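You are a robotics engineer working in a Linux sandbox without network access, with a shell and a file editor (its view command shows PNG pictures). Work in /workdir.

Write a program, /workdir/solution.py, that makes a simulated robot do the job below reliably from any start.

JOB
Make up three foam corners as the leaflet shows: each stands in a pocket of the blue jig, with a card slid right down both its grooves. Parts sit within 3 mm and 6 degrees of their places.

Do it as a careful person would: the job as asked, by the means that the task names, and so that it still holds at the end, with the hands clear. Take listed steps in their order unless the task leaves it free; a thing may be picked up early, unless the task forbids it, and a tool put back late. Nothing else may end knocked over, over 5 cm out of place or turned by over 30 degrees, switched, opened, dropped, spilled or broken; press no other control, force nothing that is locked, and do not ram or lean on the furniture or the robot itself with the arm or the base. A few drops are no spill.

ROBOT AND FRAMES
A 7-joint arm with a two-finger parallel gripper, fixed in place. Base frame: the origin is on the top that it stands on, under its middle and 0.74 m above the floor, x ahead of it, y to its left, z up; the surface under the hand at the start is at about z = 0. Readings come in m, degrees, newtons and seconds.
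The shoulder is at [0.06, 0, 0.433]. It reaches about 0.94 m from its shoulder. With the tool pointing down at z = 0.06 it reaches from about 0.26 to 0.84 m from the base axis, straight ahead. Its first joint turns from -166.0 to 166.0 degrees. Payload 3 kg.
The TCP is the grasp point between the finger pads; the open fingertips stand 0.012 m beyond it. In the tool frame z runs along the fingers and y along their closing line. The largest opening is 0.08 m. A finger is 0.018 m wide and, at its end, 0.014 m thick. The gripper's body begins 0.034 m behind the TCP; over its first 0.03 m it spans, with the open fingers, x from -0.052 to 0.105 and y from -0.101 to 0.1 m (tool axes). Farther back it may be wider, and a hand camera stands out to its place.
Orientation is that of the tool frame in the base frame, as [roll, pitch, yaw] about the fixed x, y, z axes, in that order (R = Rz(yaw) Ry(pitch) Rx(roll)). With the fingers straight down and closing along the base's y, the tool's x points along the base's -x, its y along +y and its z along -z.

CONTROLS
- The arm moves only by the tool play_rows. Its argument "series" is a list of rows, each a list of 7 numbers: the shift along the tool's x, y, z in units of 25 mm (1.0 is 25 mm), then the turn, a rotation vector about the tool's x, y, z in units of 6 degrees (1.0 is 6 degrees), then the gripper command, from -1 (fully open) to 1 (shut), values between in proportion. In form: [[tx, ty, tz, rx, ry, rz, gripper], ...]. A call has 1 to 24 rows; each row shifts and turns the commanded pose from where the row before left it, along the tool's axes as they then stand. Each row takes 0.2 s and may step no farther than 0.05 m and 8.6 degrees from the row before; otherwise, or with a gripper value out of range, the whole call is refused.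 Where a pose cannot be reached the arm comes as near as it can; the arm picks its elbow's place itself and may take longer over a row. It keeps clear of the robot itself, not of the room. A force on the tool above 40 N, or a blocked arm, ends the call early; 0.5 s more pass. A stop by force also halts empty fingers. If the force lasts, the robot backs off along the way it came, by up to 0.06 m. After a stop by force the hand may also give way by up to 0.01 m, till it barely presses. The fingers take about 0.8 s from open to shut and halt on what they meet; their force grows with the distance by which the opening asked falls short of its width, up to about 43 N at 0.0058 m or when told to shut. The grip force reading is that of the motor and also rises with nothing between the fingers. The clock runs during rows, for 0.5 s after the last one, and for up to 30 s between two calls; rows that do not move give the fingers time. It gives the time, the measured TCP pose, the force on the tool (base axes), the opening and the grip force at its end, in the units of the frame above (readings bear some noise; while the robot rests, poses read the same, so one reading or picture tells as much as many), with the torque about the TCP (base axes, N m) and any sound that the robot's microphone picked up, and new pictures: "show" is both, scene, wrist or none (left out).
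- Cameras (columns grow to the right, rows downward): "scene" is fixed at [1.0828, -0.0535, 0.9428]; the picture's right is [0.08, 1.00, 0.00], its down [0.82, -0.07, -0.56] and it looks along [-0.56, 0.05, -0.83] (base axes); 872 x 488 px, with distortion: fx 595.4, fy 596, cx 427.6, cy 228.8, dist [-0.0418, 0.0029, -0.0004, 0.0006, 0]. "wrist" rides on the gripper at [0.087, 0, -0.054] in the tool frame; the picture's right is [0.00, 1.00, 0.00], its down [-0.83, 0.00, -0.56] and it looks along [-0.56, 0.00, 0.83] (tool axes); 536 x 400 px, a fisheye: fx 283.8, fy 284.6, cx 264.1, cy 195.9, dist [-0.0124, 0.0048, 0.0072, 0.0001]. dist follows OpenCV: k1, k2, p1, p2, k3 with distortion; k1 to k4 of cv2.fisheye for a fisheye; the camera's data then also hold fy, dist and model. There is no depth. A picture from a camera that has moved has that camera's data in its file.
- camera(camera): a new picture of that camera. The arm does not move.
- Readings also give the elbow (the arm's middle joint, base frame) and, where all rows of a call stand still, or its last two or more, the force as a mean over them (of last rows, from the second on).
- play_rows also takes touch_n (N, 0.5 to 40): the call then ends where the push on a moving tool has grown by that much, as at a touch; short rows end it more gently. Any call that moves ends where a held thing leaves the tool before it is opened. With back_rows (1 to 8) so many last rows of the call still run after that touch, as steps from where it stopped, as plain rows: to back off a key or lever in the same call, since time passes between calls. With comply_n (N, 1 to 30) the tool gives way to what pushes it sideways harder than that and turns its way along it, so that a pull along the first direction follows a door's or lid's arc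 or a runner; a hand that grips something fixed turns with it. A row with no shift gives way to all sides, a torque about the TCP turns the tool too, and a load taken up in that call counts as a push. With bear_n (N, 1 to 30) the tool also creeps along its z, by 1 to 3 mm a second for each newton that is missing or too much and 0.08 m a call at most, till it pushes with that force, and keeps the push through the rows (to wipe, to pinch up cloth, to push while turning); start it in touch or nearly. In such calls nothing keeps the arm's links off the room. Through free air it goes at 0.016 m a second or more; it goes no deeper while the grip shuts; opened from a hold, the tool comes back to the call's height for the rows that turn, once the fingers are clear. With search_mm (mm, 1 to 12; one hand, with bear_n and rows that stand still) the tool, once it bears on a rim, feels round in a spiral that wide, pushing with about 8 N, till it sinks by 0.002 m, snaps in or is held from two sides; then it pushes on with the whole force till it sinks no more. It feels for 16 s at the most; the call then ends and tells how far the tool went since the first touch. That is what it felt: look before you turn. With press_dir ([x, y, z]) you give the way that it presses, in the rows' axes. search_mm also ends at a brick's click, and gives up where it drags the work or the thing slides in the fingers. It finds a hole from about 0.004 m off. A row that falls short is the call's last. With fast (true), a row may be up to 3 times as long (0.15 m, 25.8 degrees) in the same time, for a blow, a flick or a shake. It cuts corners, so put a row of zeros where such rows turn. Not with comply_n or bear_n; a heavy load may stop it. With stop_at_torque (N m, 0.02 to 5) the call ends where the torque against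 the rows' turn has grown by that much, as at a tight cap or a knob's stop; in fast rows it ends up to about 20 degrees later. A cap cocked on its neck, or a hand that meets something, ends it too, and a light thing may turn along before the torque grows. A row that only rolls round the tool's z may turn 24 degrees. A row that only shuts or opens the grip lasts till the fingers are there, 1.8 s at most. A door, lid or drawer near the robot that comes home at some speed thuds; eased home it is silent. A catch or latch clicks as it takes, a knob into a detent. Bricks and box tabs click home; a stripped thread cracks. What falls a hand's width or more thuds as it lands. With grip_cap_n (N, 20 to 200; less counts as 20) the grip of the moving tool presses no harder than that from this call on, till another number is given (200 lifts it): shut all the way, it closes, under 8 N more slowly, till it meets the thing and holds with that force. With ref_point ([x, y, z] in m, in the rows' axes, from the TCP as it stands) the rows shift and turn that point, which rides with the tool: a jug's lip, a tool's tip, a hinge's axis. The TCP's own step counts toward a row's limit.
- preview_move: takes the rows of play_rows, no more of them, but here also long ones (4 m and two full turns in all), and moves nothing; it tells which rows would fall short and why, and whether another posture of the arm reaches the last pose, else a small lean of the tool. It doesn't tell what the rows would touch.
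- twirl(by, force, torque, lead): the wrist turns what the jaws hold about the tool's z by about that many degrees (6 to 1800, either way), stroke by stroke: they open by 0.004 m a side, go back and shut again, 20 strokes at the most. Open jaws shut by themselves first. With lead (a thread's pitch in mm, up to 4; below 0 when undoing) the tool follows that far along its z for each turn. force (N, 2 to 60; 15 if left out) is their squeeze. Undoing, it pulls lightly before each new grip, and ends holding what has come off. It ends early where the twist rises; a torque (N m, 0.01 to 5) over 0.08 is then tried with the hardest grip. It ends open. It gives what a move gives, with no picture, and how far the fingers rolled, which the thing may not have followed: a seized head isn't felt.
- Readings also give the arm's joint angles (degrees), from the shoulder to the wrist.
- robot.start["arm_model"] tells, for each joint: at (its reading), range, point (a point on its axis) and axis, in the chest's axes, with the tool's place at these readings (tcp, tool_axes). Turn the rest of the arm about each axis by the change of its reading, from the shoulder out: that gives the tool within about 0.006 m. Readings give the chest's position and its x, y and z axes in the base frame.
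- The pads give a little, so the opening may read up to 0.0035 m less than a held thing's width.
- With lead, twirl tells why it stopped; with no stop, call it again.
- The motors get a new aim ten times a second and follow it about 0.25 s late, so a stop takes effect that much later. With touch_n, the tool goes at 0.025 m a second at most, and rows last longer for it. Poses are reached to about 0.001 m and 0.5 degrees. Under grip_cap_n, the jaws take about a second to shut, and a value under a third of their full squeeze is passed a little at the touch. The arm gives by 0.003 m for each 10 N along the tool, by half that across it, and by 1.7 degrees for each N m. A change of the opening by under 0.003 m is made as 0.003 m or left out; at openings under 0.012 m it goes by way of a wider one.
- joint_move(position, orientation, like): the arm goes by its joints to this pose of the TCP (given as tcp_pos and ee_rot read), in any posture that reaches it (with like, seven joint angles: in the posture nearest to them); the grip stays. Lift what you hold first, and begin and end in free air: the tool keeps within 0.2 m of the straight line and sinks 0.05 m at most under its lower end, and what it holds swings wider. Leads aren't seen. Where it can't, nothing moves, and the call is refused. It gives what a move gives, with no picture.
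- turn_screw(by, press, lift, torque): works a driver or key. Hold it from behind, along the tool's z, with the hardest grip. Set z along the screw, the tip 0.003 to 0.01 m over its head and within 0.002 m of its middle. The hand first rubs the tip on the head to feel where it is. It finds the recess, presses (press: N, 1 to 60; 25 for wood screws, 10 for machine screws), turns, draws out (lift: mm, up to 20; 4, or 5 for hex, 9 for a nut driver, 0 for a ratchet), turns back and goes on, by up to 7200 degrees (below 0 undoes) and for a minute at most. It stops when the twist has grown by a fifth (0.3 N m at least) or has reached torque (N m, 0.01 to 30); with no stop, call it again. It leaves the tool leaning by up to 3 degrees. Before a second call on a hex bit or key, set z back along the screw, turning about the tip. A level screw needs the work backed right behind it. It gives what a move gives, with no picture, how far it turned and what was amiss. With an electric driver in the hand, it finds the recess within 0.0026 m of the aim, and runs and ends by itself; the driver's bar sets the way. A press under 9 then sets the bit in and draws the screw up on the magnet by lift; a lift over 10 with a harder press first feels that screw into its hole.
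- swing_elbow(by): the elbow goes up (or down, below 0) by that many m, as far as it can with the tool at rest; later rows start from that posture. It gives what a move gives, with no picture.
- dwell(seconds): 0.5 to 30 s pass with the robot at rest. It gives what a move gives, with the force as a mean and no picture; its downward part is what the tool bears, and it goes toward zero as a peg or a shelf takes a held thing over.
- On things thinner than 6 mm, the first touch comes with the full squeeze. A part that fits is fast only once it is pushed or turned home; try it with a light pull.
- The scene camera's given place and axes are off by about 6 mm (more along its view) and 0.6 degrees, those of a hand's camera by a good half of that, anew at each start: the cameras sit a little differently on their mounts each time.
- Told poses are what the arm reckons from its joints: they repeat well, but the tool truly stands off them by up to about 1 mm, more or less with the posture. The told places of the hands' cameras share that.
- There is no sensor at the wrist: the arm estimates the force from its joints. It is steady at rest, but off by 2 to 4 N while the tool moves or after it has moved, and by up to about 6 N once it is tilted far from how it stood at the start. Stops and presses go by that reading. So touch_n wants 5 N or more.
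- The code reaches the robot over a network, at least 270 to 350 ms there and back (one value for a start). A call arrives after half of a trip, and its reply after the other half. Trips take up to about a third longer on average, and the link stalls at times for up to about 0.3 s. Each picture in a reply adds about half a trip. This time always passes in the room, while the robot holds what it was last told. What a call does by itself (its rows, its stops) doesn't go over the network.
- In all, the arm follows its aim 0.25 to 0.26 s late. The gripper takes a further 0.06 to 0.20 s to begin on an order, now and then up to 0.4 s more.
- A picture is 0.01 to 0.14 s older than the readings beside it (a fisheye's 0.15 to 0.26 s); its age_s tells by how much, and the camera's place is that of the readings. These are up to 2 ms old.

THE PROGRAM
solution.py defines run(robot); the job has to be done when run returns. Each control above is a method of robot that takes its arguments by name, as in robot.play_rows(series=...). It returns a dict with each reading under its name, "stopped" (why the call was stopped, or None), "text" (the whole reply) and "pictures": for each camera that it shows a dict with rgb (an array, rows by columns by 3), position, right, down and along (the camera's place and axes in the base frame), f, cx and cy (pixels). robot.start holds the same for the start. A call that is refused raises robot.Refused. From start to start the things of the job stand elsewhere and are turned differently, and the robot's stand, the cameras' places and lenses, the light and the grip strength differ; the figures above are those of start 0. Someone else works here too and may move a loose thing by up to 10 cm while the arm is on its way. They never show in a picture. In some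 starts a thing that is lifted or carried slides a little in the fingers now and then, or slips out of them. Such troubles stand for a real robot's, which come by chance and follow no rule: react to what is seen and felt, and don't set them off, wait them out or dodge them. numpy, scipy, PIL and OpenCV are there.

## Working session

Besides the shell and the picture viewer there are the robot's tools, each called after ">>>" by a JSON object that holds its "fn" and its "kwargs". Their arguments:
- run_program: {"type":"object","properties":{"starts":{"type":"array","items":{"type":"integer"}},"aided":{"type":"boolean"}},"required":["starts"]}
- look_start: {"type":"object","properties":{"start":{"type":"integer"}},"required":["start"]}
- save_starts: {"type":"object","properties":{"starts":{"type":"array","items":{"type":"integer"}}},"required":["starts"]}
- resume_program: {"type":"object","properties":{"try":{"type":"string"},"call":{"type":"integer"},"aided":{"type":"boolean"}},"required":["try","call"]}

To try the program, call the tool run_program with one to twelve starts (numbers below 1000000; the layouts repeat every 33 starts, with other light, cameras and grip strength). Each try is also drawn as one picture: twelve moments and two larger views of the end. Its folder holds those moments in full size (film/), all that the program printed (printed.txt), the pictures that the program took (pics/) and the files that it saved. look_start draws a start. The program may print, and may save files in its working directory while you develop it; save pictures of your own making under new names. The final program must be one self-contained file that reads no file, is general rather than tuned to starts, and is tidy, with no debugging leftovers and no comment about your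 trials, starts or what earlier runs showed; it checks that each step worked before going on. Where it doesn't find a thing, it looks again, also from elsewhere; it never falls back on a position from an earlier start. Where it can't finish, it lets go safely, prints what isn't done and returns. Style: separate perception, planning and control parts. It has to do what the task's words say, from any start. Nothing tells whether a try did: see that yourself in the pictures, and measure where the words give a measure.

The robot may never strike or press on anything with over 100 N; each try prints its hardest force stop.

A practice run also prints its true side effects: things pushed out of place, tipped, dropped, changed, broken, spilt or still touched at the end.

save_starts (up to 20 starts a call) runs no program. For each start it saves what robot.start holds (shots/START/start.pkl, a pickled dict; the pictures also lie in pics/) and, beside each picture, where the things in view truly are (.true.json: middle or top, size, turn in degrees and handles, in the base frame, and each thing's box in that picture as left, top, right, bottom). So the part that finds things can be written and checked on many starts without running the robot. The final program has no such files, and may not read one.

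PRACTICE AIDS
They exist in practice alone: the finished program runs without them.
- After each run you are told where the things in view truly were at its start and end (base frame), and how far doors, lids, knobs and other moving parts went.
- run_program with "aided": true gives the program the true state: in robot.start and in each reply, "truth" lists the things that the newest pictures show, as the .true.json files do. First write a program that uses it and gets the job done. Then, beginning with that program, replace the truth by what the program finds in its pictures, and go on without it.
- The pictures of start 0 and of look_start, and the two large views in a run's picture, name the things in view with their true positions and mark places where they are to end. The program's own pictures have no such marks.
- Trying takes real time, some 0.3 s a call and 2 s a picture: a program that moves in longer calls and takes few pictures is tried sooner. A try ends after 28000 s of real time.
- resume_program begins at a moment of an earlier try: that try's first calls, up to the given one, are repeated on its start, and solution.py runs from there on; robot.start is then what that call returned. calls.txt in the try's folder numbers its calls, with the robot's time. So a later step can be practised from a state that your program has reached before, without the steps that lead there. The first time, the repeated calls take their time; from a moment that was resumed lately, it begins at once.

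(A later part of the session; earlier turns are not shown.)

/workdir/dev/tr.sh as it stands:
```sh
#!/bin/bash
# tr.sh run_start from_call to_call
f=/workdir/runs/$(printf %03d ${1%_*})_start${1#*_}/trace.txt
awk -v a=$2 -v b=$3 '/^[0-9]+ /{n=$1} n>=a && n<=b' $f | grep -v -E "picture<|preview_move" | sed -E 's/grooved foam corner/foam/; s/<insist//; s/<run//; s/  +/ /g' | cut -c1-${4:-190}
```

```bash
cd /workdir; dev/tr.sh 52_26 805 850 230; cat dev/show.py | head -40; cat dev/rd.py; cat dev/exp12.py
```

```text
805 1969s raise_elbow<travel<look_at n0 p[-64.9 480.5 210.2] r[179.9, -4.4, 85.7] w30.3 F[-2.5, 0.1, -1.2] q[ 95 14 9 141 -9 22 -154] out of reach, approached as far as the arm can: row 1 | stops so far: 5, the hardest at 40 N
 VIEW 197 wrist
 stray None 4 [([127, 369, 16], 90)]
807 1976s move<travel<look_at n24 p[-40.5 388.9 210.1] r[178.6, -2.9, -86.3] w30.3 F[-0.7, 0.5, -1.4] q[108 3 -3 154 5 25 6] stops so far: 5, the hardest at 40 N
808 1978s move<travel<look_at n3 p[-36.7 377.8 209.7] r[179.9, -4.2, -107.8] w30.3 F[-0.8, 1.4, -1.8] q[108 2 -3 156 5 26 27] stops so far: 5, the hardest at 40 N
 VIEW 198 wrist
 stray None 5 [([127, 369, 16], 90)]
810 1982s move<travel<look_at n11 p[-45.8 427.1 210.5] r[179.9, -4.4, -47.7] w30.3 F[-0.8, -0.2, -1.3] q[102 8 2 146 -4 30 -24] stops so far: 5, the hardest at 40 N
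 VIEW 199 wrist
 stray None 6 [([127, 369, 16], 90)]
812 1985s move<travel<look_at n5 p[ 2. 370.2 210.4] r[-179.9, -4.4, -81.2] w30.3 F[-1.5, 1.5, -0.6] q[100 0 -1 158 0 26 0] stops so far: 5, the hardest at 40 N
 VIEW 200 wrist
814 1990s move<travel<look_at n12 p[ 53.9 430.1 209.9] r[-179.9, -4.4, -1.1] w30.3 F[-0.8, -0.3, -0.6] q[ 96 6 -5 151 -10 24 -79] stops so far: 5, the hardest at 40 N
 VIEW 201 wrist
816 1996s move<travel<look_at n22 p[-33.3 362.5 210.7] r[-179.8, -4.6, -154.5] w30.3 F[-0.5, 0.3, -3.2] q[102 -1 3 160 12 22 68] stops so far: 5, the hardest at 40 N
 VIEW 202 wrist
 locate card stand (125.8 340.8 -0.5 y179.3 t0.0) merit 0.86 moved [-1. 0.2 -0.5] [-0. -0. -0.] err [ 0.8 -0.2 -0.5] 0.3
Done card v3/202 0.83 [127. 368. 17.] t91 n22 
Done nudge0 [123. 305. 15.] > [131. 425.] 0 0s
818 2000s open<nudge<retrieve_card n2 p[-33.2 362.7 210.7] r[-179.8, -4.6, -154.4] w0.0 F[-0.7, 0.2, -3.0] q[102 -1 3 160 12 22 68] stops so far: 5, the hardest at 40 N
819 2006s move<travel<nudge n24 p[126.8 321.3 139.7] r[-179.8, 0.1, -3.3] w0.0 F[-0.3, 1.2, -1.2] q[ 83 11 -2 166 12 2 -107] stops so far: 5, the hardest at 40 N
820 2006s move<travel<nudge n1 p[123. 305.5 114.7] r[-179.9, 0.1, -3.3] w0.0 F[-0.7, 0.2, -0.4] q[ 78 17 4 167 13 -5 -108] stops so far: 5, the hardest at 40 N
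821 2010s feel<nudge<retrieve_card n24 p[124. 305. 70.4] r[-179.9, 0.2, -3.3] w0.0 F[-1.7, 1.0, -1.4] q[ 75 29 5 163 11 -12 -108] out of reach, approached as far as the arm can: row 13 (row 13: the arm would meet the robot's body;
822 2011s feel<nudge<retrieve_card n1 p[123.8 305. 72.2] r[-179.9, 0.2, -3.3] w0.0 F[-1.8, -0.7, -3.1] q[ 75 28 5 164 11 -12 -108] stops so far: 5, the hardest at 40 N
823 2012s feel<nudge<retrieve_card n15 p[123.9 305.1 70.4] r[-179.9, 0.2, -3.3] w0.0 F[-1.4, 0.4, -1.8] q[ 75 29 5 163 11 -12 -108] out of reach, approached as far as the arm can: row 2 (row 2: the arm would meet the robot's body;
824 2014s move<back_up<nudge n3 p[123.9 305.3 90. ] r[-179.9, 0.1, -3.3] w0.0 F[-1.2, -1.0, -1.6] q[ 76 24 5 165 12 -9 -108] stops so far: 5, the hardest at 40 N
825 2015s move<travel<look_at n4 p[133.4 352.2 209.6] r[-179.9, 0.1, -3.3] w0.0 F[-2.4, -0.8, -2.7] q[ 88 -3 -10 164 -1 19 -98] stops so far: 5, the hardest at 40 N
826 2019s move<travel<look_at n14 p[125. 354.9 209.4] r[-180.0, -4.3, -100.8] w0.0 F[-0.9, -0.5, -1.3] q[ 82 -2 -3 160 0 25 0] stops so far: 5, the hardest at 40 N
 VIEW 203 wrist
828 2024s move<travel<look_at n14 p[184.6 346.6 210. ] r[179.9, -4.3, -20.3] w0.0 F[-1.6, -0.5, -2.5] q[ 76 -2 -7 162 -13 20 -78] stops so far: 5, the hardest at 40 N
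 VIEW 204 wrist
830 2030s move<travel<look_at n23 p[ 66.4 368.8 209.6] r[180.0, -3.9, 179.3] w0.0 F[0.2, -0.7, -2.9] q[ 78 -1 12 162 12 20 79] stops so far: 5, the hardest at 40 N
 VIEW 205 wrist
 locate card stand (124.9 340.7 -0.3 y179.3 t0.0) merit 0.87 moved [ 0.8 0.1 -0.3] [ 0. -0. 0.] err [-0.1 -0.3 -0.3] 0.3
Done card v3/205 0.89 [127. 368. 17.] t89 n24 
Done nudge0 [172. 366. 15.] > [132. 368.] 0 3s
832 2039s move<travel<nudge n16 p[172.6 366.5 114.7] r[-179.9, 0.1, -91.8] w0.0 F[-2.2, 0.2, -1.5] q[ 69 21 1 156 -9 4 -9] stops so far: 5, the hardest at 40 N
833 2045s feel<nudge<retrieve_card n24 p[171.8 366.7 18.3] r[-180.0, 0.1, -91.8] w0.0 F[-0.8, -0.1, -0.7] q[ 73 41 -2 147 -9 -8 -8] stops so far: 5, the hardest at 40 N
834 2046s feel<nudge<retrieve_card n1 p[171.8 366.7 18.2] r[-180.0, 0.0, -91.8] w0.0 F[-0.4, 1.0, -1.2] q[ 73 41 -2 147 -9 -8 -8] STOP stopped in row 1: the force on the tool changed by as much as was asked; the commanded pose now
835 2047s feel<nudge<retrieve_card n1 p[172.2 367.3 21. ] r[-180.0, 0.2, -91.8] w0.0 F[-1.8, -0.1, -1.4] q[ 73 41 -2 147 -9 -8 -8] stops so far: 5, the hardest at 40 N
836 2048s feel<nudge<retrieve_card n2 p[172.6 365.9 18.1] r[-180.0, 0.1, -92.1] w0.0 F[-1.8, 0.8, -0.3] q[ 73 41 -2 147 -9 -8 -8] STOP stopped in row 2: the force on the tool changed by as much as was asked; the commanded pose now
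837 2051s slide<nudge<retrieve_card n4 p[131.5 368.2 18.4] r[-180.0, 0.1, -92.1] w0.0 F[1.0, -0.3, -0.9] q[ 79 41 -1 149 -6 -10 -4] stops so far: 5, the hardest at 40 N
838 2052s move<back_up<nudge n2 p[131.7 368.2 37.8] r[-180.0, 0.1, -92.1] w0.0 F[-1.5, 0.7, -2.8] q[ 79 37 -1 151 -6 -8 -4] stops so far: 5, the hardest at 40 N
839 2054s move<travel<look_at n8 p[ 86.1 359.7 209.8] r[-179.8, -4.6, -94.0] w0.0 F[-0.4, 1.4, -1.7] q[ 75 -2 11 160 0 26 0] stops so far: 5, the hardest at 40 N
 VIEW 206 wrist
841 2059s move<travel<look_at n14 p[146.1 355.2 210.2] r[179.9, -3.9, -13.9] w0.0 F[-2.6, -1.0, -1.5] q[ 70 -2 6 162 -11 20 -80] stops so far: 5, the hardest at 40 N
 VIEW 207 wrist
843 2066s move<travel<look_at n23 p[ 25.7 363.3 209.8] r[-179.7, -4.2, -174.6] w0.0 F[-0.5, -0.5, -0.9] q[ 72 -2 25 162 14 21 77] stops so far: 5, the hardest at 40 N
 VIEW 208 wrist
 locate card stand (119.0 341.2 -0.2 y-178.4 t0.0) merit 0.45 moved [ 6. -0.4 -0.2] [0. 0. 2.4] err [27. 0.2 -0.2] -0.4
 locate card stand (101.9 340.7 -0.3 y-178.3 t0.0) merit 0.54 moved [23. 0.4 -0.3] [0. 0. 2.4] err [ 9.9 -0.3 -0.3] -0.3
 locate card stand (125.3 341.4 -0.1 y-178.4 t0.0) merit 0.40 moved [-0.3 -0.6 -0.1] [ 0. -0. 2.3] err [33.3 0.4 -0.1] -0.4
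 locate card stand (102.6 340.7 -0.1 y-178.4 t0.0) merit 0.51 moved [22.4 0.3 -0.1] [ 0. -0. 2.3] err [10.6 -0.3 -0.1] -0.4
 locate card stand (122.3 341.0 -0.1 y-178.4 t0.0) merit 0.46 moved [ 2.7 -0.3 -0.1] [-0. 0. 2.3] err [30.2 0. -0.1] -0.4
 locate card stand (122.2 341.1 -0.1 y-178.4 t0.0) merit 0.46 moved [ 2.7 -0.3 -0.1] [-0. 0. 2.3] err [30.2 0.1 -0.1] -0.4
845 2072s move<travel<look_at n15 p[127.8 353. 320.2] r[179.9, -3.9, -100.8] w0.0 F[-4.7, -0.3, -1.1] q[ 81 -21 -2 158 -1 47 0] stops so far: 5, the hardest at 40 N
 VIEW 209 wrist
 find card stand (92.7 340.4 -0.4 y1.6 t0.0) merit 0.93 err [ 0.7 -0.6 -0.4] -0.4 3.8s
 find card stand (92.7 340.4 -0.4 y-178.4 t0.0) merit 0.93 err [ 0.7 -0.6 -0.4] -0.4 3.8s
Done card v3/208 0.87 [ 93. 369. 17.] t89 n24 
Done None 5s
847 2084s move<travel<look_at n1 p[127.6 353.4 320.2] r[180.0, -3.9, -101.0] w0.0 F[-4.7, -0.4, -1.0] q[ 81 -21 -2 158 -1 47 1] stops so far: 5, the hardest at 40 N
848 2085s move<travel<look_at n4 p[ 20.8 357.5 209.6] r[-179.7, -4.5, -83.8] w0.0 F[-0.6, -0.1, -1.9] q[ 89 -2 7 161 0 26 0] stops so far: 5, the hardest at 40 N
 VIEW 210 wrist
850 2088s move<travel<look_at n1 p[ 20.6 358.1 210. ] r[-179.8, -4.4, -83.9] w0.0 F[0.2, -0.9, -1.6] q[ 89 -2 7 160 0 26 0] stops so far: 5, the hardest at 40 N
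# show.py run[_start] "[views]" cols scale "(crop)" [nofit]
exec(open('/workdir/dev/lib.py').read())
a=sys.argv[1].split('_')
L=load(int(a[0]),*a[1:]); idx=eval(sys.argv[2]); sc=float(sys.argv[4]); crop=eval(sys.argv[5]) if len(sys.argv)>5 else None
ims=[draw(lview(L[i]),[] if len(sys.argv)>6 else lfits(L[i]),sc,crop,f"{i} {L[i]['name']}") for i in idx]
mont(ims,int(sys.argv[3]),'/workdir/tmp/a.png')

_RD = {k: np.array(v) for k, v in {'shoulder': [0.059899999999999995, 0.0002, 0.4331], 'upper_arm': 0.3266193043896824, 'forearm': 0.392731282176503, 'stretch': 0.7193505865661853, 'least_bend': -20.87416876171544, 'hand_length': 0.20705076, 'wrist_offset': 0.08800865175323613, 'roll_range': [-119.0, 209.0]}.items()}

class _R(Reach):
    def __init__(s): s.__dict__.update(_RD)
def run(robot):
    np.set_printoptions(precision=1, suppress=True)
    arm = Arm(robot, _R(), [])
    arm.asked_opening = 0.046
    def card():
        arm._play([arm.aim], show='both')
        c = min((t for t in arm.reply['truth'] if 'card' in t['name'] and 'stand' not in t['name']), key=lambda t: t['centre'][2] + 0.1 * np.linalg.norm(np.array(t['centre'][:2]) - arm.tool[:2, 3]))
        return level_pose(*c['centre'][:2], 0, c['yaw'])
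    place = card()
    def push(heading, slant, bend, length, endon=False, opening=None):
        nonlocal place
        side = min((0, 90, 180, 270), key=lambda s: abs((yaw_of(place) + s - heading + 180) % 360 - 180))
        frame = place @ level_pose(0, 0, 0, side)
        half = 25.5 if side % 180 == 0 else 41
        arm.open((0 if endon else opening if opening is not None else 40 if half < 30 else 20) * MM)
        grip = level_pose(-(half + (14 if endon else 9)) * MM, 0, FINGERTIP) @ make_pose(axes=turn(UP, 90 * endon) @ HAND_DOWN)
        grip = max((grip, grip @ HALF_TURN), key=lambda g: arm.reach.roll_spare(frame @ g))
        step = level_pose(0, 0, 0, bend * 2.5) @ level_pose(*(5 * MM * turn(UP, slant)[:2, 0]), 0, bend * 2.5)
        frames = [frame @ np.linalg.matrix_power(step, k) for k in range(length // 5 + 1)]
        start = frame @ level_pose(-6 * MM, 0, 0) @ grip
        arm.move(at_height(start, 0.03))
        arm.move(at_height(start, 0.02))
        arm.feel(at_height(start, 0.005), 3 * MM)
        z0 = arm.tool[2, 3]
        stop = arm._play([at_height(f @ grip, z0) for f in [frame @ level_pose(-3 * MM, 0, 0)] + frames], touch_n=12)
        line = ('half', half, 'slant', slant, 'bend', bend, length, endon, 'z0 %.1f z2 %.1f' % (z0 * 1e3, arm.tool[2, 3] * 1e3), arm.reply['ft_force'], (stop or '')[:20])
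        arm.move(at_height(arm.aim, 0.03))
        place = card(); err = step_between(frames[-1], place @ level_pose(0, 0, 0, side))
        print(*line, 'off by', err[:2] * 1e3, round(err[5], 1), 'at', place[:2, 3] * 1e3, round(yaw_of(place)))
    push(0, 0, 0, 60)
    push(0, 0, -0.8, 60)
    push(40, 0, -0.5, 80)
    push(180, 0, 0, 40, True)
    push(0, 0, 0.7, 30)
    push(200, 0, -0.7, 30)
    push(0, 0, 0, 60, False, 0)
    push(180, 0, 0.25, 60, False, 0)
```

```bash
cd /workdir; cat src/a_head.py
```

```text
"""Make up three foam corners: stand each in a pocket of the jig and slide a card down both grooves.

The file has five parts: the shapes of the things, perception, planning, control, and the job's steps.
Lengths are in metres, angles in degrees, and a pose is a 4 x 4 matrix in the base frame.
"""
import contextlib
import itertools

import cv2
import numpy as np
from scipy.ndimage import gaussian_filter
from scipy.optimize import least_squares
from scipy.spatial.transform import Rotation
from scipy.stats import siegelslopes

MM, FAR = 0.001, 0.04
UP = np.array([0.0, 0.0, 1.0])


class Trouble(Exception):
    """A step of the job could not be done."""


class DeadEnd(Trouble):
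    """A step of the job could not be done, and trying it again at once is of no use."""


# ======================================================================================
# Poses and shapes
# ======================================================================================

def turn(axis, degrees):
    return Rotation.from_rotvec(np.radians(degrees) * np.asarray(axis, float)).as_matrix()


def make_pose(position=(0, 0, 0), axes=np.eye(3)):
    pose = np.eye(4)
    pose[:3, :3], pose[:3, 3] = axes, position
    return pose


def level_pose(x, y, z, yaw=0.0):
    return make_pose((x, y, z), turn(UP, yaw))


def inverse(pose):
    return make_pose(-pose[:3, :3].T @ pose[:3, 3], pose[:3, :3].T)


def transform(pose, points):
    return np.asarray(points) @ pose[:3, :3].T + pose[:3, 3]


def turn_about(point, axis, degrees):
    return make_pose(point, turn(axis, degrees)) @ make_pose(-point)


def shifted(pose, offset):
    return make_pose(pose[:3, 3] + offset, pose[:3, :3])


def step_pose(step):
    """The pose of a step [x, y, z, rotation vector in degrees]."""
    return make_pose(step[:3], Rotation.from_rotvec(step[3:], degrees=True).as_matrix())


def step_between(first, second):
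    """The step, in the axes of the first pose, that leads to the second."""
    change = inverse(first) @ second
    return np.r_[change[:3, 3], Rotation.from_matrix(change[:3, :3]).as_rotvec(degrees=True)]


def apart(first, second):
    """Distance and angle between two poses."""
    step = step_between(first, second)
    return np.linalg.norm(step[:3]), np.linalg.norm(step[3:])


def yaw_of(pose):
    return np.degrees(np.arctan2(pose[1, 0] - pose[0, 1], pose[0, 0] + pose[1, 1]))


def angle_between(first, second):
    return np.degrees(np.arctan2(np.linalg.norm(np.cross(first, second)), np.dot(first, second)))


def tilt_of(pose):
    return angle_between(pose[:3, 2], UP)


def lean_of(tool):
    return angle_between(tool[:3, 2], -UP)


def unit(vectors):
    return vectors / np.linalg.norm(vectors, axis=-1, keepdims=True)


def prism(outline, low, high):
    """An upright convex prism from measures in millimetres, its outline made anticlockwise."""
    outline = np.array(outline, float) * MM
    following = np.roll(outline, -1, axis=0)
    if np.sum(outline[:, 0] * following[:, 1] - outline[:, 1] * following[:, 0]) < 0:
        outline = outline[::-1]
    return outline, low * MM, high * MM


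def box(x0, x1, y0, y1, z0, z1):
    return prism([(x0, y0), (x1, y0), (x1, y1), (x0, y1)], z0, z1)


class Solid:
    """A rigid shape made of prisms, with points along its outer edges and over its faces."""

    def __init__(self, prisms, colours=None, edge_gap=3 * MM, skin_gap=8 * MM):
        self.prisms = prisms
        self.hulls = [self._planes(*p) for p in prisms]
        self.corners = np.array([[*xy, z] for outline, *levels in prisms for xy in outline for z in levels])
        self.size = np.ptp(self.corners, axis=0)
        self.middle = self.corners.min(axis=0) + self.size / 2
        self.edge_points, self.edge_ways, self.edge_faces = self._edges(np.broadcast_to(edge_gap, len(prisms)))
        self.skin, self.skin_normals, owners = self._skin(skin_gap)
        self.skin_colours = np.array(colours or [""] * len(prisms))[owners]

    @staticmethod
    def _planes(outline, low, high):
        sides = np.roll(outline, -1, axis=0) - outline
        normals = unit(np.c_[sides[:, 1], -sides[:, 0], np.zeros(len(sides))])
        return np.vstack([normals, UP, -UP]), np.r_[(normals[:, :2] * outline).sum(axis=1), high, -low]

    def _edges(self, gaps):
        found = []
        for (outline, low, high), (normals, _), gap in zip(self.prisms, self.hulls, gaps):
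            for i, (a, b) in enumerate(zip(outline, np.roll(outline, -1, axis=0))):
                for start, end, other in (([*a, high], [*b, high], UP), ([*a, low], [*b, low], -UP),
                                          ([*a, low], [*a, high], normals[(i - 1) % len(outline)])):
                    span = np.subtract(end, start)
                    count = max(1, round(np.linalg.norm(span) / gap))
                    found += [(start + span * (k + 0.5) / count, unit(span), normals[i], other)
                              for k in range(count)]
        points, ways, first, second = (np.array(column) for column in zip(*found))
        free = np.ones(len(points), bool)
        for one, other in ((first, second), (second, first)):
            free &= self.distance(points + 0.3 * MM * one - 0.1 * MM * other) > 0
        return points[free], ways[free], np.stack([first, second], axis=1)[free]

    def _skin(self, gap):
        def spread(length):
            count = max(1, round(length / gap))
            return (np.arange(count) + 0.5) / count * length

        found = []
        for owner, ((outline, low, high), (normals, limits)) in enumerate(zip(self.prisms, self.hulls)):
            for a, b, normal in zip(outline, np.roll(outline, -1, axis=0), normals):
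                found += [([*(a + unit(b - a) * s), low + h], normal, owner)
                          for s in spread(np.linalg.norm(b - a)) for h in spread(high - low)]
            axes = np.array([unit(outline[1] - outline[0]), -normals[0, :2]])
            flat = outline @ axes.T
            for offset in itertools.product(*(spread(size) for size in np.ptp(flat, axis=0))):
                xy = (flat.min(axis=0) + offset) @ axes
                if np.all(normals[:-2, :2] @ xy < limits[:-2]):
                    found += [([*xy, high], UP, owner), ([*xy, low], -UP, owner)]
        points, normals, owners = (np.array(column) for column in zip(*found))
        free = self.distance(points + 0.3 * MM * normals) > 0
        return points[free], normals[free], owners[free]

    def distance(self, points):
        """How far points lie outside the shape (below 0 inside)."""
        return np.min([(points @ normals.T - limits).max(axis=1) for normals, limits in self.hulls], axis=0)

    def nearest(self, points):
        """How near the nearest of some points comes to the shape, but FAR at the most."""
        near = np.all(np.abs(points - self.middle) < self.size / 2 + FAR, axis=1)
        return self.distance(points[near]).min(initial=FAR)

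    def hides(self, points, eye, margin=-0.05 * MM):
        """Which points the shape, grown by the margin, hides from the eye."""
        hidden = np.zeros(len(points), bool)
        sight = eye - points
        for normals, limits in self.hulls:
            rate = sight @ normals.T
            rate[np.abs(rate) < 1e-12] = 1e-12
            crossing = (limits + margin - points @ normals.T) / rate
            enter = np.where(rate < 0, crossing, 0).max(axis=1)
            leave = np.where(rate > 0, crossing, 1).min(axis=1)
            hidden |= np.maximum(enter, 0) < np.minimum(leave, 1)
        return hidden


def foam_shape():
    """Origin under the middle; wall 0 runs along x at +y, wall 1 along y at -x."""
    def from_apex(outline, low, high):
        return prism([(u - 45, 45 - v) for u, v in outline], low, high)

    def block(u0, u1, v0, v1, low, high):
        return from_apex([(u0, v0), (u1, v0), (u1, v1), (u0, v1)], low, high)

    wall_and_lip = [(0, 90, 0, 20, 0, 100), (84, 90, 20, 24.8, 18, 92), (76, 90, 24.8, 29.5, 18, 92)]
    prisms = [block(*b) for b in wall_and_lip] + [block(*b[2:4], *b[:2], *b[4:]) for b in wall_and_lip]
    prisms += [block(20, 30, 20, 30, 18, 92), block(24.8, 36, 24.8, 36, 18, 92),
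               from_apex([(0, 0), (90, 0), (90, 29.5), (29.5, 90), (0, 90)], 0, 18)]
    return Solid(prisms, ["white"] * len(prisms))


def jig_shape():
    prisms = [box(-172.5, 172.5, -60, 60, 0, 14)]
    along, across = unit(np.array([1.0, 1.0])), unit(np.array([1.0, -1.0]))
    for x in (-113, 0, 113):
        bar = [np.array([x, 0]) + along * a + across * b
               for a, b in ((-30.5, 27.4), (30.5, 27.4), (30.5, 34.4), (-30.5, 34.4))]
        prisms += [box(x - 50.7, x - 43.7, -44.3, 42.7, 14, 30), box(x - 42.7, x + 44.3, 43.7, 50.7, 14, 30),
                   prism(bar, 14, 26)]
    return Solid(prisms, ["blue"] + ["wood"] * 9, edge_gap=4 * MM)


def stand_shape():
    prisms = [box(-85, 85, -85, 85, 0, 6)]
    for x, y in itertools.product((-42, 42), (-55, 0, 55)):
        prisms += [box(x - 19, x + 19, y + side * 1.4, y + side * 8.4, 6, 24) for side in (-1, 1)]
    return Solid(prisms, ["wood"] * len(prisms), edge_gap=[3 * MM] + [12 * MM] * (len(prisms) - 1))


def finger_shape(side):
    """One finger in the tool's frame, with the jaws shut."""
    return Solid([box(-9, 9, 0, side * 14, -10, 12), box(-10, 10, side * 4, side * 20, -20, -10),
                  box(-11, 11, side * 8, side * 27, -36, -20)], edge_gap=5 * MM)


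FOAM = foam_shape()
JIG = jig_shape()
STAND = stand_shape()
CARD = Solid([box(-25.5, 25.5, -1, 1, 0, 82)], ["kraft"])
LEAFLET, LEANING = Solid([box(-210, 210, 0, 2, 0, 300)], ["pale"], 6 * MM, 20 * MM), turn([1, 0, 0], -30)
LEAFLET_BERTH = Solid([box(-230, 230, -18, 120, 0, 320)], edge_gap=0.04, skin_gap=0.2)
FINGERS = {side: finger_shape(side) for side in (-1, 1)}
PALM = Solid([box(-21, 21, -101, 101, -60, -34), box(-32, 32, -103, 103, -125, -60)], edge_gap=8 * MM)
HAND_FITTINGS = Solid([box(-52, -20, -20, 20, -95, -50), box(72, 116, -20, 20, -90, -42),
                       box(30, 75, -10, 10, -112, -62), box(-55, 55, -55, 55, -270, -125)], edge_gap=8 * MM)

FOAM_HEIGHT, CARD_HEIGHT, CARD_WIDTH = 100 * MM, 82 * MM, 51 * MM
WALL, WALL_AND_LIP, LIP_BEGINS, FINGERTIP, RAIL_HEIGHT = np.array([20, 29.5, 76, 12, 18]) * MM
APEX_FOOT, WALL_WAYS = np.array([-45, 45, 0]) * MM, np.array([[1.0, 0, 0], [0, -1.0, 0]])
APEX = unit(APEX_FOOT)
CARD_TIP, CARD_SHOULDER, CARD_HEEL = np.array([[25.5, 0, 3.5], [25.5, 0, 82], [-24.5, 0, 82]]) * MM
POCKETS = [level_pose((x + 3.1) * MM, -3.1 * MM, 14 * MM) for x in (-113, 0, 113)]
GROOVES = [level_pose(12 * MM, 22.6 * MM, 18 * MM), level_pose(-22.6 * MM, -12 * MM, 18 * MM, 90)]
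SLOTS = [level_pose(x * MM, y * MM, 6 * MM) for x, y in itertools.product((-42, 42), (-55, 0, 55))]
```

```bash
cd /workdir; python3 dev/show.py 52_26 "[203,204,205,206,207,208]" 3 1 None nofit; grep -n "^83[0-9]\|^81[0-9]" runs/052_start26/calls.txt | cut -c1-120 | head -30
```

```text
810:810 1976.3 s play_rows
811:811 1977.7 s play_rows
812:812 1978.7 s play_rows
813:813 1982.1 s play_rows
814:814 1983.1 s play_rows
815:815 1985.1 s play_rows
816:816 1986.1 s play_rows
817:817 1989.5 s play_rows
818:818 1990.5 s play_rows
819:819 1996.0 s play_rows
830:830 2019.9 s play_rows
831:831 2023.7 s play_rows
832:832 2024.7 s play_rows
833:833 2030.2 s play_rows
834:834 2031.2 s play_rows
835:835 2039.3 s play_rows
836:836 2044.9 s play_rows
837:837 2046.1 s play_rows
838:838 2047.1 s play_rows
839:839 2048.5 s play_rows
```

View /workdir/tmp/a.png

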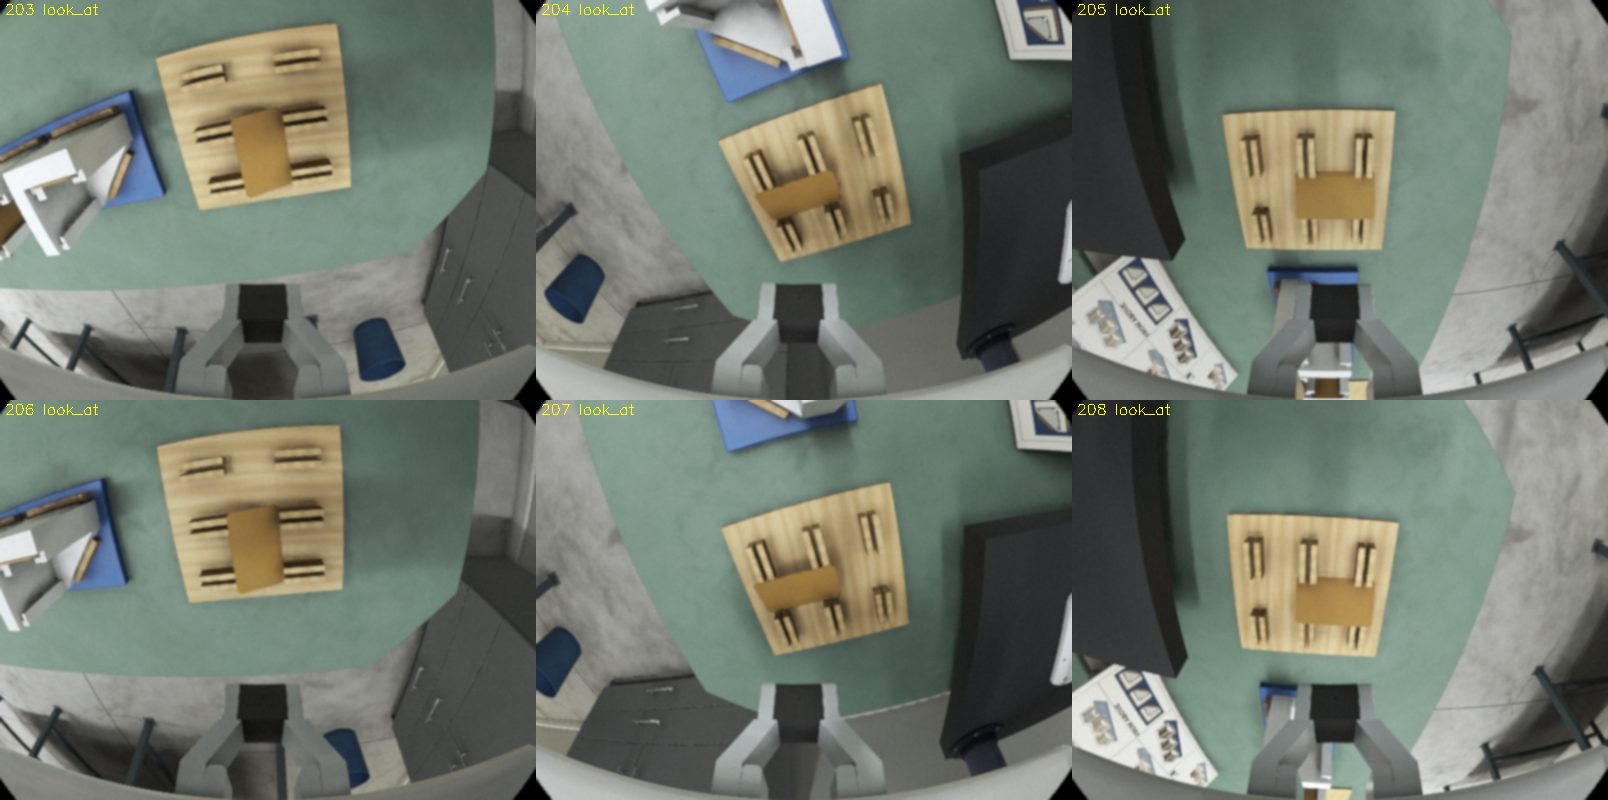

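```bash
cd /workdir; cat src/d_plan.py
```

```text
# ======================================================================================
# Planning
# ======================================================================================

HAND_DOWN = np.diag([-1.0, 1.0, -1.0])
TRAVEL_HEIGHT, CARRY_HEIGHT, SWING_HEIGHT, SEARCH_HEIGHT, OVER_LEAFLET = 0.19, 0.225, 0.26, 0.32, 0.36
INNER_RADIUS, CARD_RADIUS = 0.36, 0.33
CARD_GRIP_DEPTHS = 8 * MM, 5 * MM, 2 * MM
FOAM_OPENING, CARD_OPENING, RAIL_OPENING, RAIL_GRIP = 46 * MM, 22 * MM, 30 * MM, 22 * MM
LEAST_SPARE, MOST_LEAN, WIDEST_BEARING = 3 * MM, 56, 105
LEVEL, STANDING, TUMBLED = 3, 8, 35


class Reach:
    """What the arm can reach, from the arm's own model."""

    def __init__(self, start):
        model = start["arm_model"]
        points, along = np.array(model["point"]), np.array(model["tool_axes"])[2]
        self.shoulder = np.array(start["chest position"]) + points[0] @ np.array(start["chest axes"])
        self.upper_arm, self.forearm = np.linalg.norm([points[3] - points[0], points[4] - points[3]], axis=1)
        self.stretch = self.upper_arm + self.forearm
        self.least_bend = model["range"][5][0] + angle_between(points[4] - points[3], model["axis"][4])
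        hand = np.array(model["tcp"]) - points[4]
        self.hand_length = abs(hand @ along)
        self.wrist_offset = np.sqrt(hand @ hand - self.hand_length ** 2)
        self.roll_range = -np.array(model["range"][6])[::-1]

    def spare(self, tool):
        """How much farther the arm could stretch at this pose of the tool."""
        back = self.shoulder - (tool[:3, 3] - self.hand_length * tool[:3, 2])
        height = back @ tool[:3, 2]
        return self.stretch - np.hypot(height, np.linalg.norm(back - height * tool[:3, 2]) - self.wrist_offset)

    def radius(self, pose):
        return np.linalg.norm((pose[:3, 3] - self.shoulder)[:2])

    def bearing(self, position):
        return np.degrees(np.arctan2(position[1] - self.shoulder[1], position[0] - self.shoulder[0]))

    def outward(self, pose):
        return unit((pose[:3, 3] - self.shoulder) * [1, 1, 0])

    def at_radius(self, tool, radius):
        return shifted(tool, self.outward(tool) * (radius - self.radius(tool)))

    def kept_out(self, tool, radius=INNER_RADIUS):
        """The pose, moved away from the robot's body if it lies inside the radius."""
        return self.at_radius(tool, max(radius, self.radius(tool)))

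    def within(self, tool):
        """The pose, drawn in towards the robot as far as the arm needs to reach it."""
        while self.spare(tool) < LEAST_SPARE and self.radius(tool) > INNER_RADIUS:
            tool = self.at_radius(tool, self.radius(tool) - 3 * MM)
        return tool

    def split(self, tool):
        """A tool's turn as its lean from straight down and its heading, counted as the last joint counts it."""
        axis = np.cross(-UP, tool[:3, 2])
        lean = axis / max(np.linalg.norm(axis), 1e-12) * angle_between(-UP, tool[:3, 2])
        upright = make_pose(axes=Rotation.from_rotvec(-lean, degrees=True).as_matrix() @ tool[:3, :3] @ HAND_DOWN)
        middle = self.roll_range.mean() + self.bearing(tool[:3, 3])
        return lean, middle + (yaw_of(upright) - middle + 180) % 360 - 180

    def roll_spare(self, tool):
        """About how many degrees the last joint stands from its nearer stop."""
        roll = self.split(tool)[1] - self.bearing(tool[:3, 3])
        return min(roll - self.roll_range[0], self.roll_range[1] - roll)

    def bend_spare(self, tool):
        """About how many degrees farther the hand could lean outwards at its wrist, with the elbow up."""
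        outward = self.outward(tool)
        lean = np.arcsin(tool[:3, 2] @ outward)
        wrist = (tool[:3, 3] - self.shoulder - self.hand_length * tool[:3, 2]
                 - self.wrist_offset * (np.cos(lean) * outward + np.sin(lean) * UP))
        span = np.linalg.norm(wrist)
        corner = np.arccos(min(1, (span ** 2 + self.forearm ** 2 - self.upper_arm ** 2) / (2 * span * self.forearm)))
        return angle_between(wrist, -UP) - np.degrees(corner + lean) - self.least_bend

    def allows(self, poses, stretch=LEAST_SPARE, roll=15):
        """Whether the arm can take all these poses of the tool with so much to spare."""
        return all(self.spare(tool) > stretch and self.roll_spare(tool) > roll and self.bend_spare(tool) > roll / 3
                   for tool in poses)

    def upright_place(self, tool):
        """The pose, moved to where the upper arm stands nearly upright, so that its roll hardly swings the hand."""
        return shifted(self.at_radius(at_height(tool, 0.4), 0.6), self.hand_length * (tool[:3, 2] + UP))

    def plain_posture(self, tool):
        """Rough joint angles for a pose, with the elbow straight up."""
        bearing = self.bearing(tool[:3, 3])
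        return np.array([bearing, 10, 0, 110, 0, 60, bearing - self.split(tool)[1]])

    def path(self, start, goal, stride, turn_stride=8.0):
        """Poses along the straight line, the hand turning the way round that keeps its last joint in range."""
        (lean0, yaw0), (lean1, yaw1) = self.split(start), self.split(goal)
        if apart(start, goal)[1] < 20:
            yaw1 = yaw0 + (yaw1 - yaw0 + 180) % 360 - 180
        swing = np.hypot(np.linalg.norm(lean1 - lean0), yaw1 - yaw0) * 1.1
        count = int(max(1, np.ceil(apart(start, goal)[0] / stride), np.ceil(swing / turn_stride)))
        least = min(self.radius(start), self.radius(goal), INNER_RADIUS) - MM

        def pose_at(part):
            lean = Rotation.from_rotvec(lean0 + part * (lean1 - lean0), degrees=True).as_matrix()
            axes = lean @ turn(UP, yaw0 + part * (yaw1 - yaw0)) @ HAND_DOWN
            return self.kept_out(make_pose(start[:3, 3] + part * (goal[:3, 3] - start[:3, 3]), axes), least)

        for count in range(count, 10 * count):
            poses = [pose_at(part) for part in np.arange(1, count + 1) / count]
            if max(np.linalg.norm((a - b)[:3, 3]) for a, b in zip(poses, [start] + poses)) < 1.15 * stride:
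                break
        return poses


def backed_off(tool, distance):
    return tool @ make_pose((0, 0, -distance))


def at_height(pose, height):
    return shifted(pose, (height - pose[2, 3]) * UP)


def viewpoint(reach, mount, target, heading, height, slope=60):
    """A pose of the tool at a height from which the hand's camera looks down a slope at a point, along a heading."""
    natural = np.degrees(np.arcsin(mount[2, 2]))
    outward = heading + (reach.bearing(target) - heading + 180) % 360 - 180
    options = itertools.product(np.linspace(heading, outward, 7), range(slope, 14, -7), (0, 20, -20, 40, -40))
    for way, tilt, pan in sorted(options, key=lambda o: abs(o[0] - heading) - 2 * o[1] + abs(o[2]) / 3):
        upright = turn(UP, way + pan) @ HAND_DOWN
        axes = turn(upright[:, 1], tilt - natural) @ upright
        sight, tool = turn(UP, -pan) @ axes @ mount[:3, 2], make_pose(target - axes @ mount[:3, 3], axes)
        tool = reach.kept_out(shifted(tool, sight * (height - tool[2, 3]) / sight[2]))
        if reach.allows([tool], 0.015) and abs(reach.bearing(tool[:3, 3])) < WIDEST_BEARING:
            return tool
    raise Trouble("that place is too far away to look at")


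def points_of(parts):
    return np.vstack([transform(pose, points) for solid, pose in parts for points in (solid.edge_points, solid.skin)])


def tall(things):
    return [thing for thing in things if thing[0] not in (JIG, STAND)]


def gap_from(points, things):
    return min([solid.nearest(transform(inverse(pose), points)) for solid, pose in things], default=FAR)


def gap(parts, things):
    """The least gap between some parts and some things, both lists of (shape, pose)."""
    return gap_from(points_of(parts), things)


def lowest(solid, pose):
    return transform(pose, solid.corners)[:, 2].min()


def clearance(parts, things):
    """The least gap between some parts and the things or the table."""
    return min(gap(parts, things), *(lowest(*part) - 6 * MM for part in parts))


def whole_hand(tool, opening):
    return hand_parts(tool, opening) + [(HAND_FITTINGS, tool)]


def plan_crossing(reach, start, goal, height, obstacles):
    """Where the hand rises to and comes down from between two poses: at a height, or higher to clear obstacles."""
    for level in (height, OVER_LEAFLET):
        ends = [reach.within(reach.kept_out(at_height(pose, max(level, pose[2, 3])))) for pose in (start, goal)]
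        if all(gap(whole_hand(pose, FOAM_OPENING), obstacles) > 0 for pose in reach.path(*ends, 0.05, 20)):
            break
    return ends


class Grasp:
    """A pinch on a corner's wall, or on its end with the lip. With a skew the corner swings square to the pads."""

    def __init__(self, wall, side, along, depth, pitch, skew=0):
        self.wall, self.skew, self.width = wall, skew, WALL if along < LIP_BEGINS else WALL_AND_LIP
        way = WALL_WAYS[wall]
        point = APEX_FOOT + along * way + self.width / 2 * WALL_WAYS[1 - wall] + (FOAM_HEIGHT - depth) * UP
        closing = np.cross(-UP, side * way)
        axes = turn(closing, side * pitch) @ np.c_[side * way, closing, -UP]
        self.tool = make_pose(point, turn(way, skew) @ axes)
        self.held = inverse(make_pose(point, axes))
        self.cost = abs(pitch) + 2.5 * abs(skew) + 0.4 * abs(along - 56 * MM) / MM + 3 * (side < 0)
        self.upright = abs(pitch) <= 10


TOP_GRASPS = sorted((Grasp(*choice) for choice in itertools.product(
    (0, 1), (1, -1), np.array([49, 56, 63]) * MM, [11 * MM], range(-45, 46, 5), range(-40, 41, 5))), key=lambda g: g.cost)
END_GRASPS = [Grasp(wall, side, 83 * MM, depth, -pitch) for pitch in (45, 36, 54, 90, 70, 110, 135, 126, 144)
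              for wall, side, depth in itertools.product((0, 1), (-1, 1), (20 * MM, 50 * MM))]
NIPS = [Grasp(wall, side, along * MM, depth * MM, -pitch, skew)
        for along, depth in ((83, 12), (90, 8), (93, 6), (96, 4)) for skew in (0, 10, -10, 20, -20)
        for wall, side, pitch in itertools.product((0, 1), (1, -1), (35, 45, 54))]
STANCES = [np.eye(4)] + [make_pose(45 * MM * UP, turn(np.cross(way, UP), 90)) @ make_pose(-FOAM.middle)
                         for way in WALL_WAYS]


def grasp_fits(reach, grasp, foam, things):
    tool = foam @ grasp.tool
    if lean_of(tool) > MOST_LEAN or not reach.allows([tool], 0, 20):
        return False
    way_in = [backed_off(tool, d) for d in (0, 0.012, 0.024)]
    return (all(clearance(whole_hand(pose, FOAM_OPENING), [(FOAM, foam)]) > 2 * MM for pose in way_in)
            and clearance(whole_hand(foam @ inverse(grasp.held), grasp.width + 3 * MM), [(FOAM, foam)]) > 1 * MM
            and all(clearance(whole_hand(pose, FOAM_OPENING), things) > 4 * MM for pose in way_in[::2]))


def can_seat(reach, tool, things):
    """Whether the tool can take this pose to stand a corner in the jig."""
    return lean_of(tool) < 27.5 and reach.allows([tool], 0.015) and gap(whole_hand(tool, FOAM_OPENING), things) > 2 * MM


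def plan_grasp(reach, foam, seat, things):
    """The best grasp of a corner's top, if possible one that serves to stand it in its seat too; None if there is none."""
    best = None
    for grasp in TOP_GRASPS:
        if best and grasp.cost >= best[0]:
            break
        tool, placing = foam @ grasp.tool, seat @ inverse(grasp.held)
        if reach.spare(tool) < LEAST_SPARE:
            continue
        direct = grasp.upright and reach.allows([placing], 0.02, 20)
        strain = np.interp(reach.spare(tool), (0, 0.01, 0.02), (25, 5, 0))
        cost = grasp.cost + strain + 0.2 * max(0, 70 - reach.roll_spare(tool))
        cramp = 0.2 * max(0, 70 - reach.roll_spare(placing)) + 0.5 * max(0, 0.34 - reach.radius(placing)) / MM
        cost += min(cramp, 29) if direct else 30
        if (not best or cost < best[0]) and grasp_fits(reach, grasp, foam, things):
            best = cost, grasp


def plan_tug(reach, foam, nip, things):
    """The shift that draws a corner nearer to the robot and leaves it and the hand the most room."""
    def room(shift):
        parts = [(FOAM, foam), *whole_hand(foam @ nip.tool, FOAM_OPENING)]
        return min(gap(placed(make_pose(shift), parts), tall(things)), 0.01)

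    return max((-length * turn(UP, yaw) @ reach.outward(foam)
                for length in (0.06, 0.04) for yaw in (0, 25, -25, 45, -45)), key=room)


def resting_places(reach, foam, held, landmarks, edge, things):
    """Free places within easy reach, near the landmarks, where a held corner can be put down to be taken anew.

    It is stood upright if the hand can lean that far, and else laid on a wall, crosswise to the arm.
    """
    stance = next(stance for stance in STANCES if lean_of(stance @ inverse(held)) < MOST_LEAN or stance is STANCES[-1])
    bounds, middle = [pose[:3, 3] for pose in landmarks], transform(foam, FOAM.middle)
    options = []
    for x, y in middle[:2] + np.array(list(itertools.product(np.arange(-0.4, 0.41, 0.025), repeat=2))):
        spot = level_pose(x, y, 6 * MM)
        outside = max(0, -depth_within(bounds, spot[:3, 3]))
        if outside < 0.1 and 0.42 < reach.radius(spot) < 0.76 and edge.inside(spot) > 0.07:
            options += [(np.hypot(*(middle[:2] - (x, y))) + 2 * outside + abs(swing) * MM, spot, swing)
                        for swing in range(-180, 180, 30)]
    for _, spot, swing in sorted(options, key=lambda option: option[0]):
        place = spot @ level_pose(0, 0, 0, yaw_of(foam @ inverse(stance)) + swing) @ stance
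        tool = place @ inverse(held)
        if (reach.allows([tool], 0.02, 20) and abs(place[:3, 2] @ reach.outward(place)) < 0.6
                and gap([(FOAM, place)], things) > 25 * MM and clearance(whole_hand(tool, FOAM_OPENING), things) > 6 * MM):
            yield place


def plan_low_route(reach, start, goal, held, things):
    """Poses of the tool that carry a corner round the tall things; they end short of the goal where that can't be.

    The corner keeps to the stretch of table between the jig and the corners, where nothing else stands.
    """
    load = [(FOAM, start @ held), (FOAM, goal @ held)]
    bounds = np.vstack([transform(pose, solid.corners) for solid, pose in things + load if solid in (FOAM, JIG)])
    points = transform(inverse(start), points_of([load[0], *whole_hand(start, WALL)])[::5])

    def room(poses):
        return min(gap_from(transform(pose, points), tall(things)) for pose in poses)

    def free(first, last):
        poses = reach.path(first, last, 15 * MM)
        return (all(depth_within(bounds, transform(pose @ held, FOAM.middle)) > 0.02 for pose in poses)
                and all(reach.spare(pose) > 0 for pose in poses) and all(room([pose]) > least for pose in poses))

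    least = min(12 * MM, room([start, goal]) - MM)
    shifts = [np.zeros(3)] + [turn(UP, yaw)[:, 0] * length for length in (0.06, 0.12) for yaw in range(0, 360, 30)]
    outs, ins = ([pose for pose in (shifted(end, shift) for shift in shifts) if free(end, pose)] for end in (start, goal))
    routes = sorted(itertools.product(outs, ins),
                    key=lambda route: sum(apart(*leg)[0] for leg in zip((start, *route), (*route, goal))))
    for route in routes[:60]:
        if free(*route):
            return [*route, goal]
    return [min(outs + [start], key=lambda pose: apart(pose, goal)[0])]


def away_from_robot(reach, stand):
    """The level direction across the stand's slots that leads away from the robot."""
    across = stand[:3, 1] * [1, 1, 0]
    return across * np.sign(across @ (stand[:3, 3] - reach.shoulder))


def plan_card_order(reach, stand, slots, jig, strays):
    """Slots in the order to use them: those clear of stray things first, the outer line first, the jig's side first."""
    def rank(slot):
        card = stand @ SLOTS[slot]
        parts = [(CARD, card), *hand_parts(card @ inverse(card_in_hand(CARD_GRIP_DEPTHS[0])), CARD_OPENING)]
        return (gap(parts, strays) < MM, -round(SLOTS[slot][:3, 3] @ away, 3),
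                apart(card, jig)[0])

    away = stand[:3, :3].T @ away_from_robot(reach, stand)
    return sorted(slots, key=rank)


def plan_stand_shift(reach, stand, slots, edge, things):
    """How to draw the stand away from the robot's body so that the hand gets at the cards in these slots."""
    def innermost(shift):
        return min(reach.radius(shifted(stand, shift * away) @ SLOTS[slot]) for slot in slots)

    shift, away = 0.0, away_from_robot(reach, stand)
    if innermost(shift) < CARD_RADIUS - 0.015:
        while (innermost(shift) < CARD_RADIUS and edge.inside(shifted(stand, shift * away)) > 0.07
               and gap([(STAND, shifted(stand, (shift + 5 * MM) * away))], things) > 4 * MM):
            shift += 5 * MM
    return shift * away


def plan_rail_grasp(reach, stand, goal, things):
    """The pose of the tool that pinches a slot's rails and has room to slide the stand; None if there is none."""
    options = []
    for slot, flip in itertools.product(SLOTS, (0, 180)):
        grip = at_height(slot, RAIL_GRIP) @ make_pose(axes=turn(UP, flip) @ HAND_DOWN)
        way = [stand @ step_pose(part * step_between(stand, goal)) @ grip for part in np.linspace(0, 1, 5)]
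        room = min(gap(whole_hand(pose, RAIL_OPENING), things) for pose in way)
        roll = min(map(reach.roll_spare, way))
        if room > 5 * MM and roll > 15:
            options.append((3 * min(room, 0.015) + reach.radius(way[-1]) + 1e-4 * roll, way[0]))
    return max(options, key=lambda option: option[0])[1] if options else None


def card_in_hand(depth, slant=0):
    """A card in the tool's frame, its x towards the camera, pinched so far below its top, or aslant at a corner."""
    axes = turn([0, 1, 0], -slant) @ np.diag([1.0, -1.0, -1.0])
    return inverse(make_pose((-17 * MM * slant / 45, 0, CARD_HEIGHT - depth), axes))


def plan_slot(reach, stand, slots, held, things):
    """The first of some slots that a held card can be stood in, and the card's pose in the stand's frame; or None."""
    for slot in slots:
        places = [SLOTS[slot] @ level_pose(0, 0, 0, flip) for flip in (0, 180)]
        for place in sorted(places, key=lambda place: -reach.roll_spare(stand @ place @ inverse(held))):
            tool = stand @ place @ inverse(held)
            if reach.allows([tool]) and gap(whole_hand(tool, 10 * MM), things) > 0:
                return slot, place
    return None


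def plan_card_grasp(reach, card, things):
    """The pose of the tool that pinches a card's top, and the card in the tool's frame."""
    options = []
    for flip, depth in itertools.product((0, 180), CARD_GRIP_DEPTHS):
        held = card_in_hand(depth)
        tool = card @ level_pose(0, 0, 0, flip) @ inverse(held)
        room = min(gap(whole_hand(tool, CARD_OPENING), things), 3 * MM)
        options.append((20 * room / MM + depth / MM + 0.2 * min(reach.roll_spare(tool), 90), tool, held))
    return max(options, key=lambda option: option[0])[1:]
```

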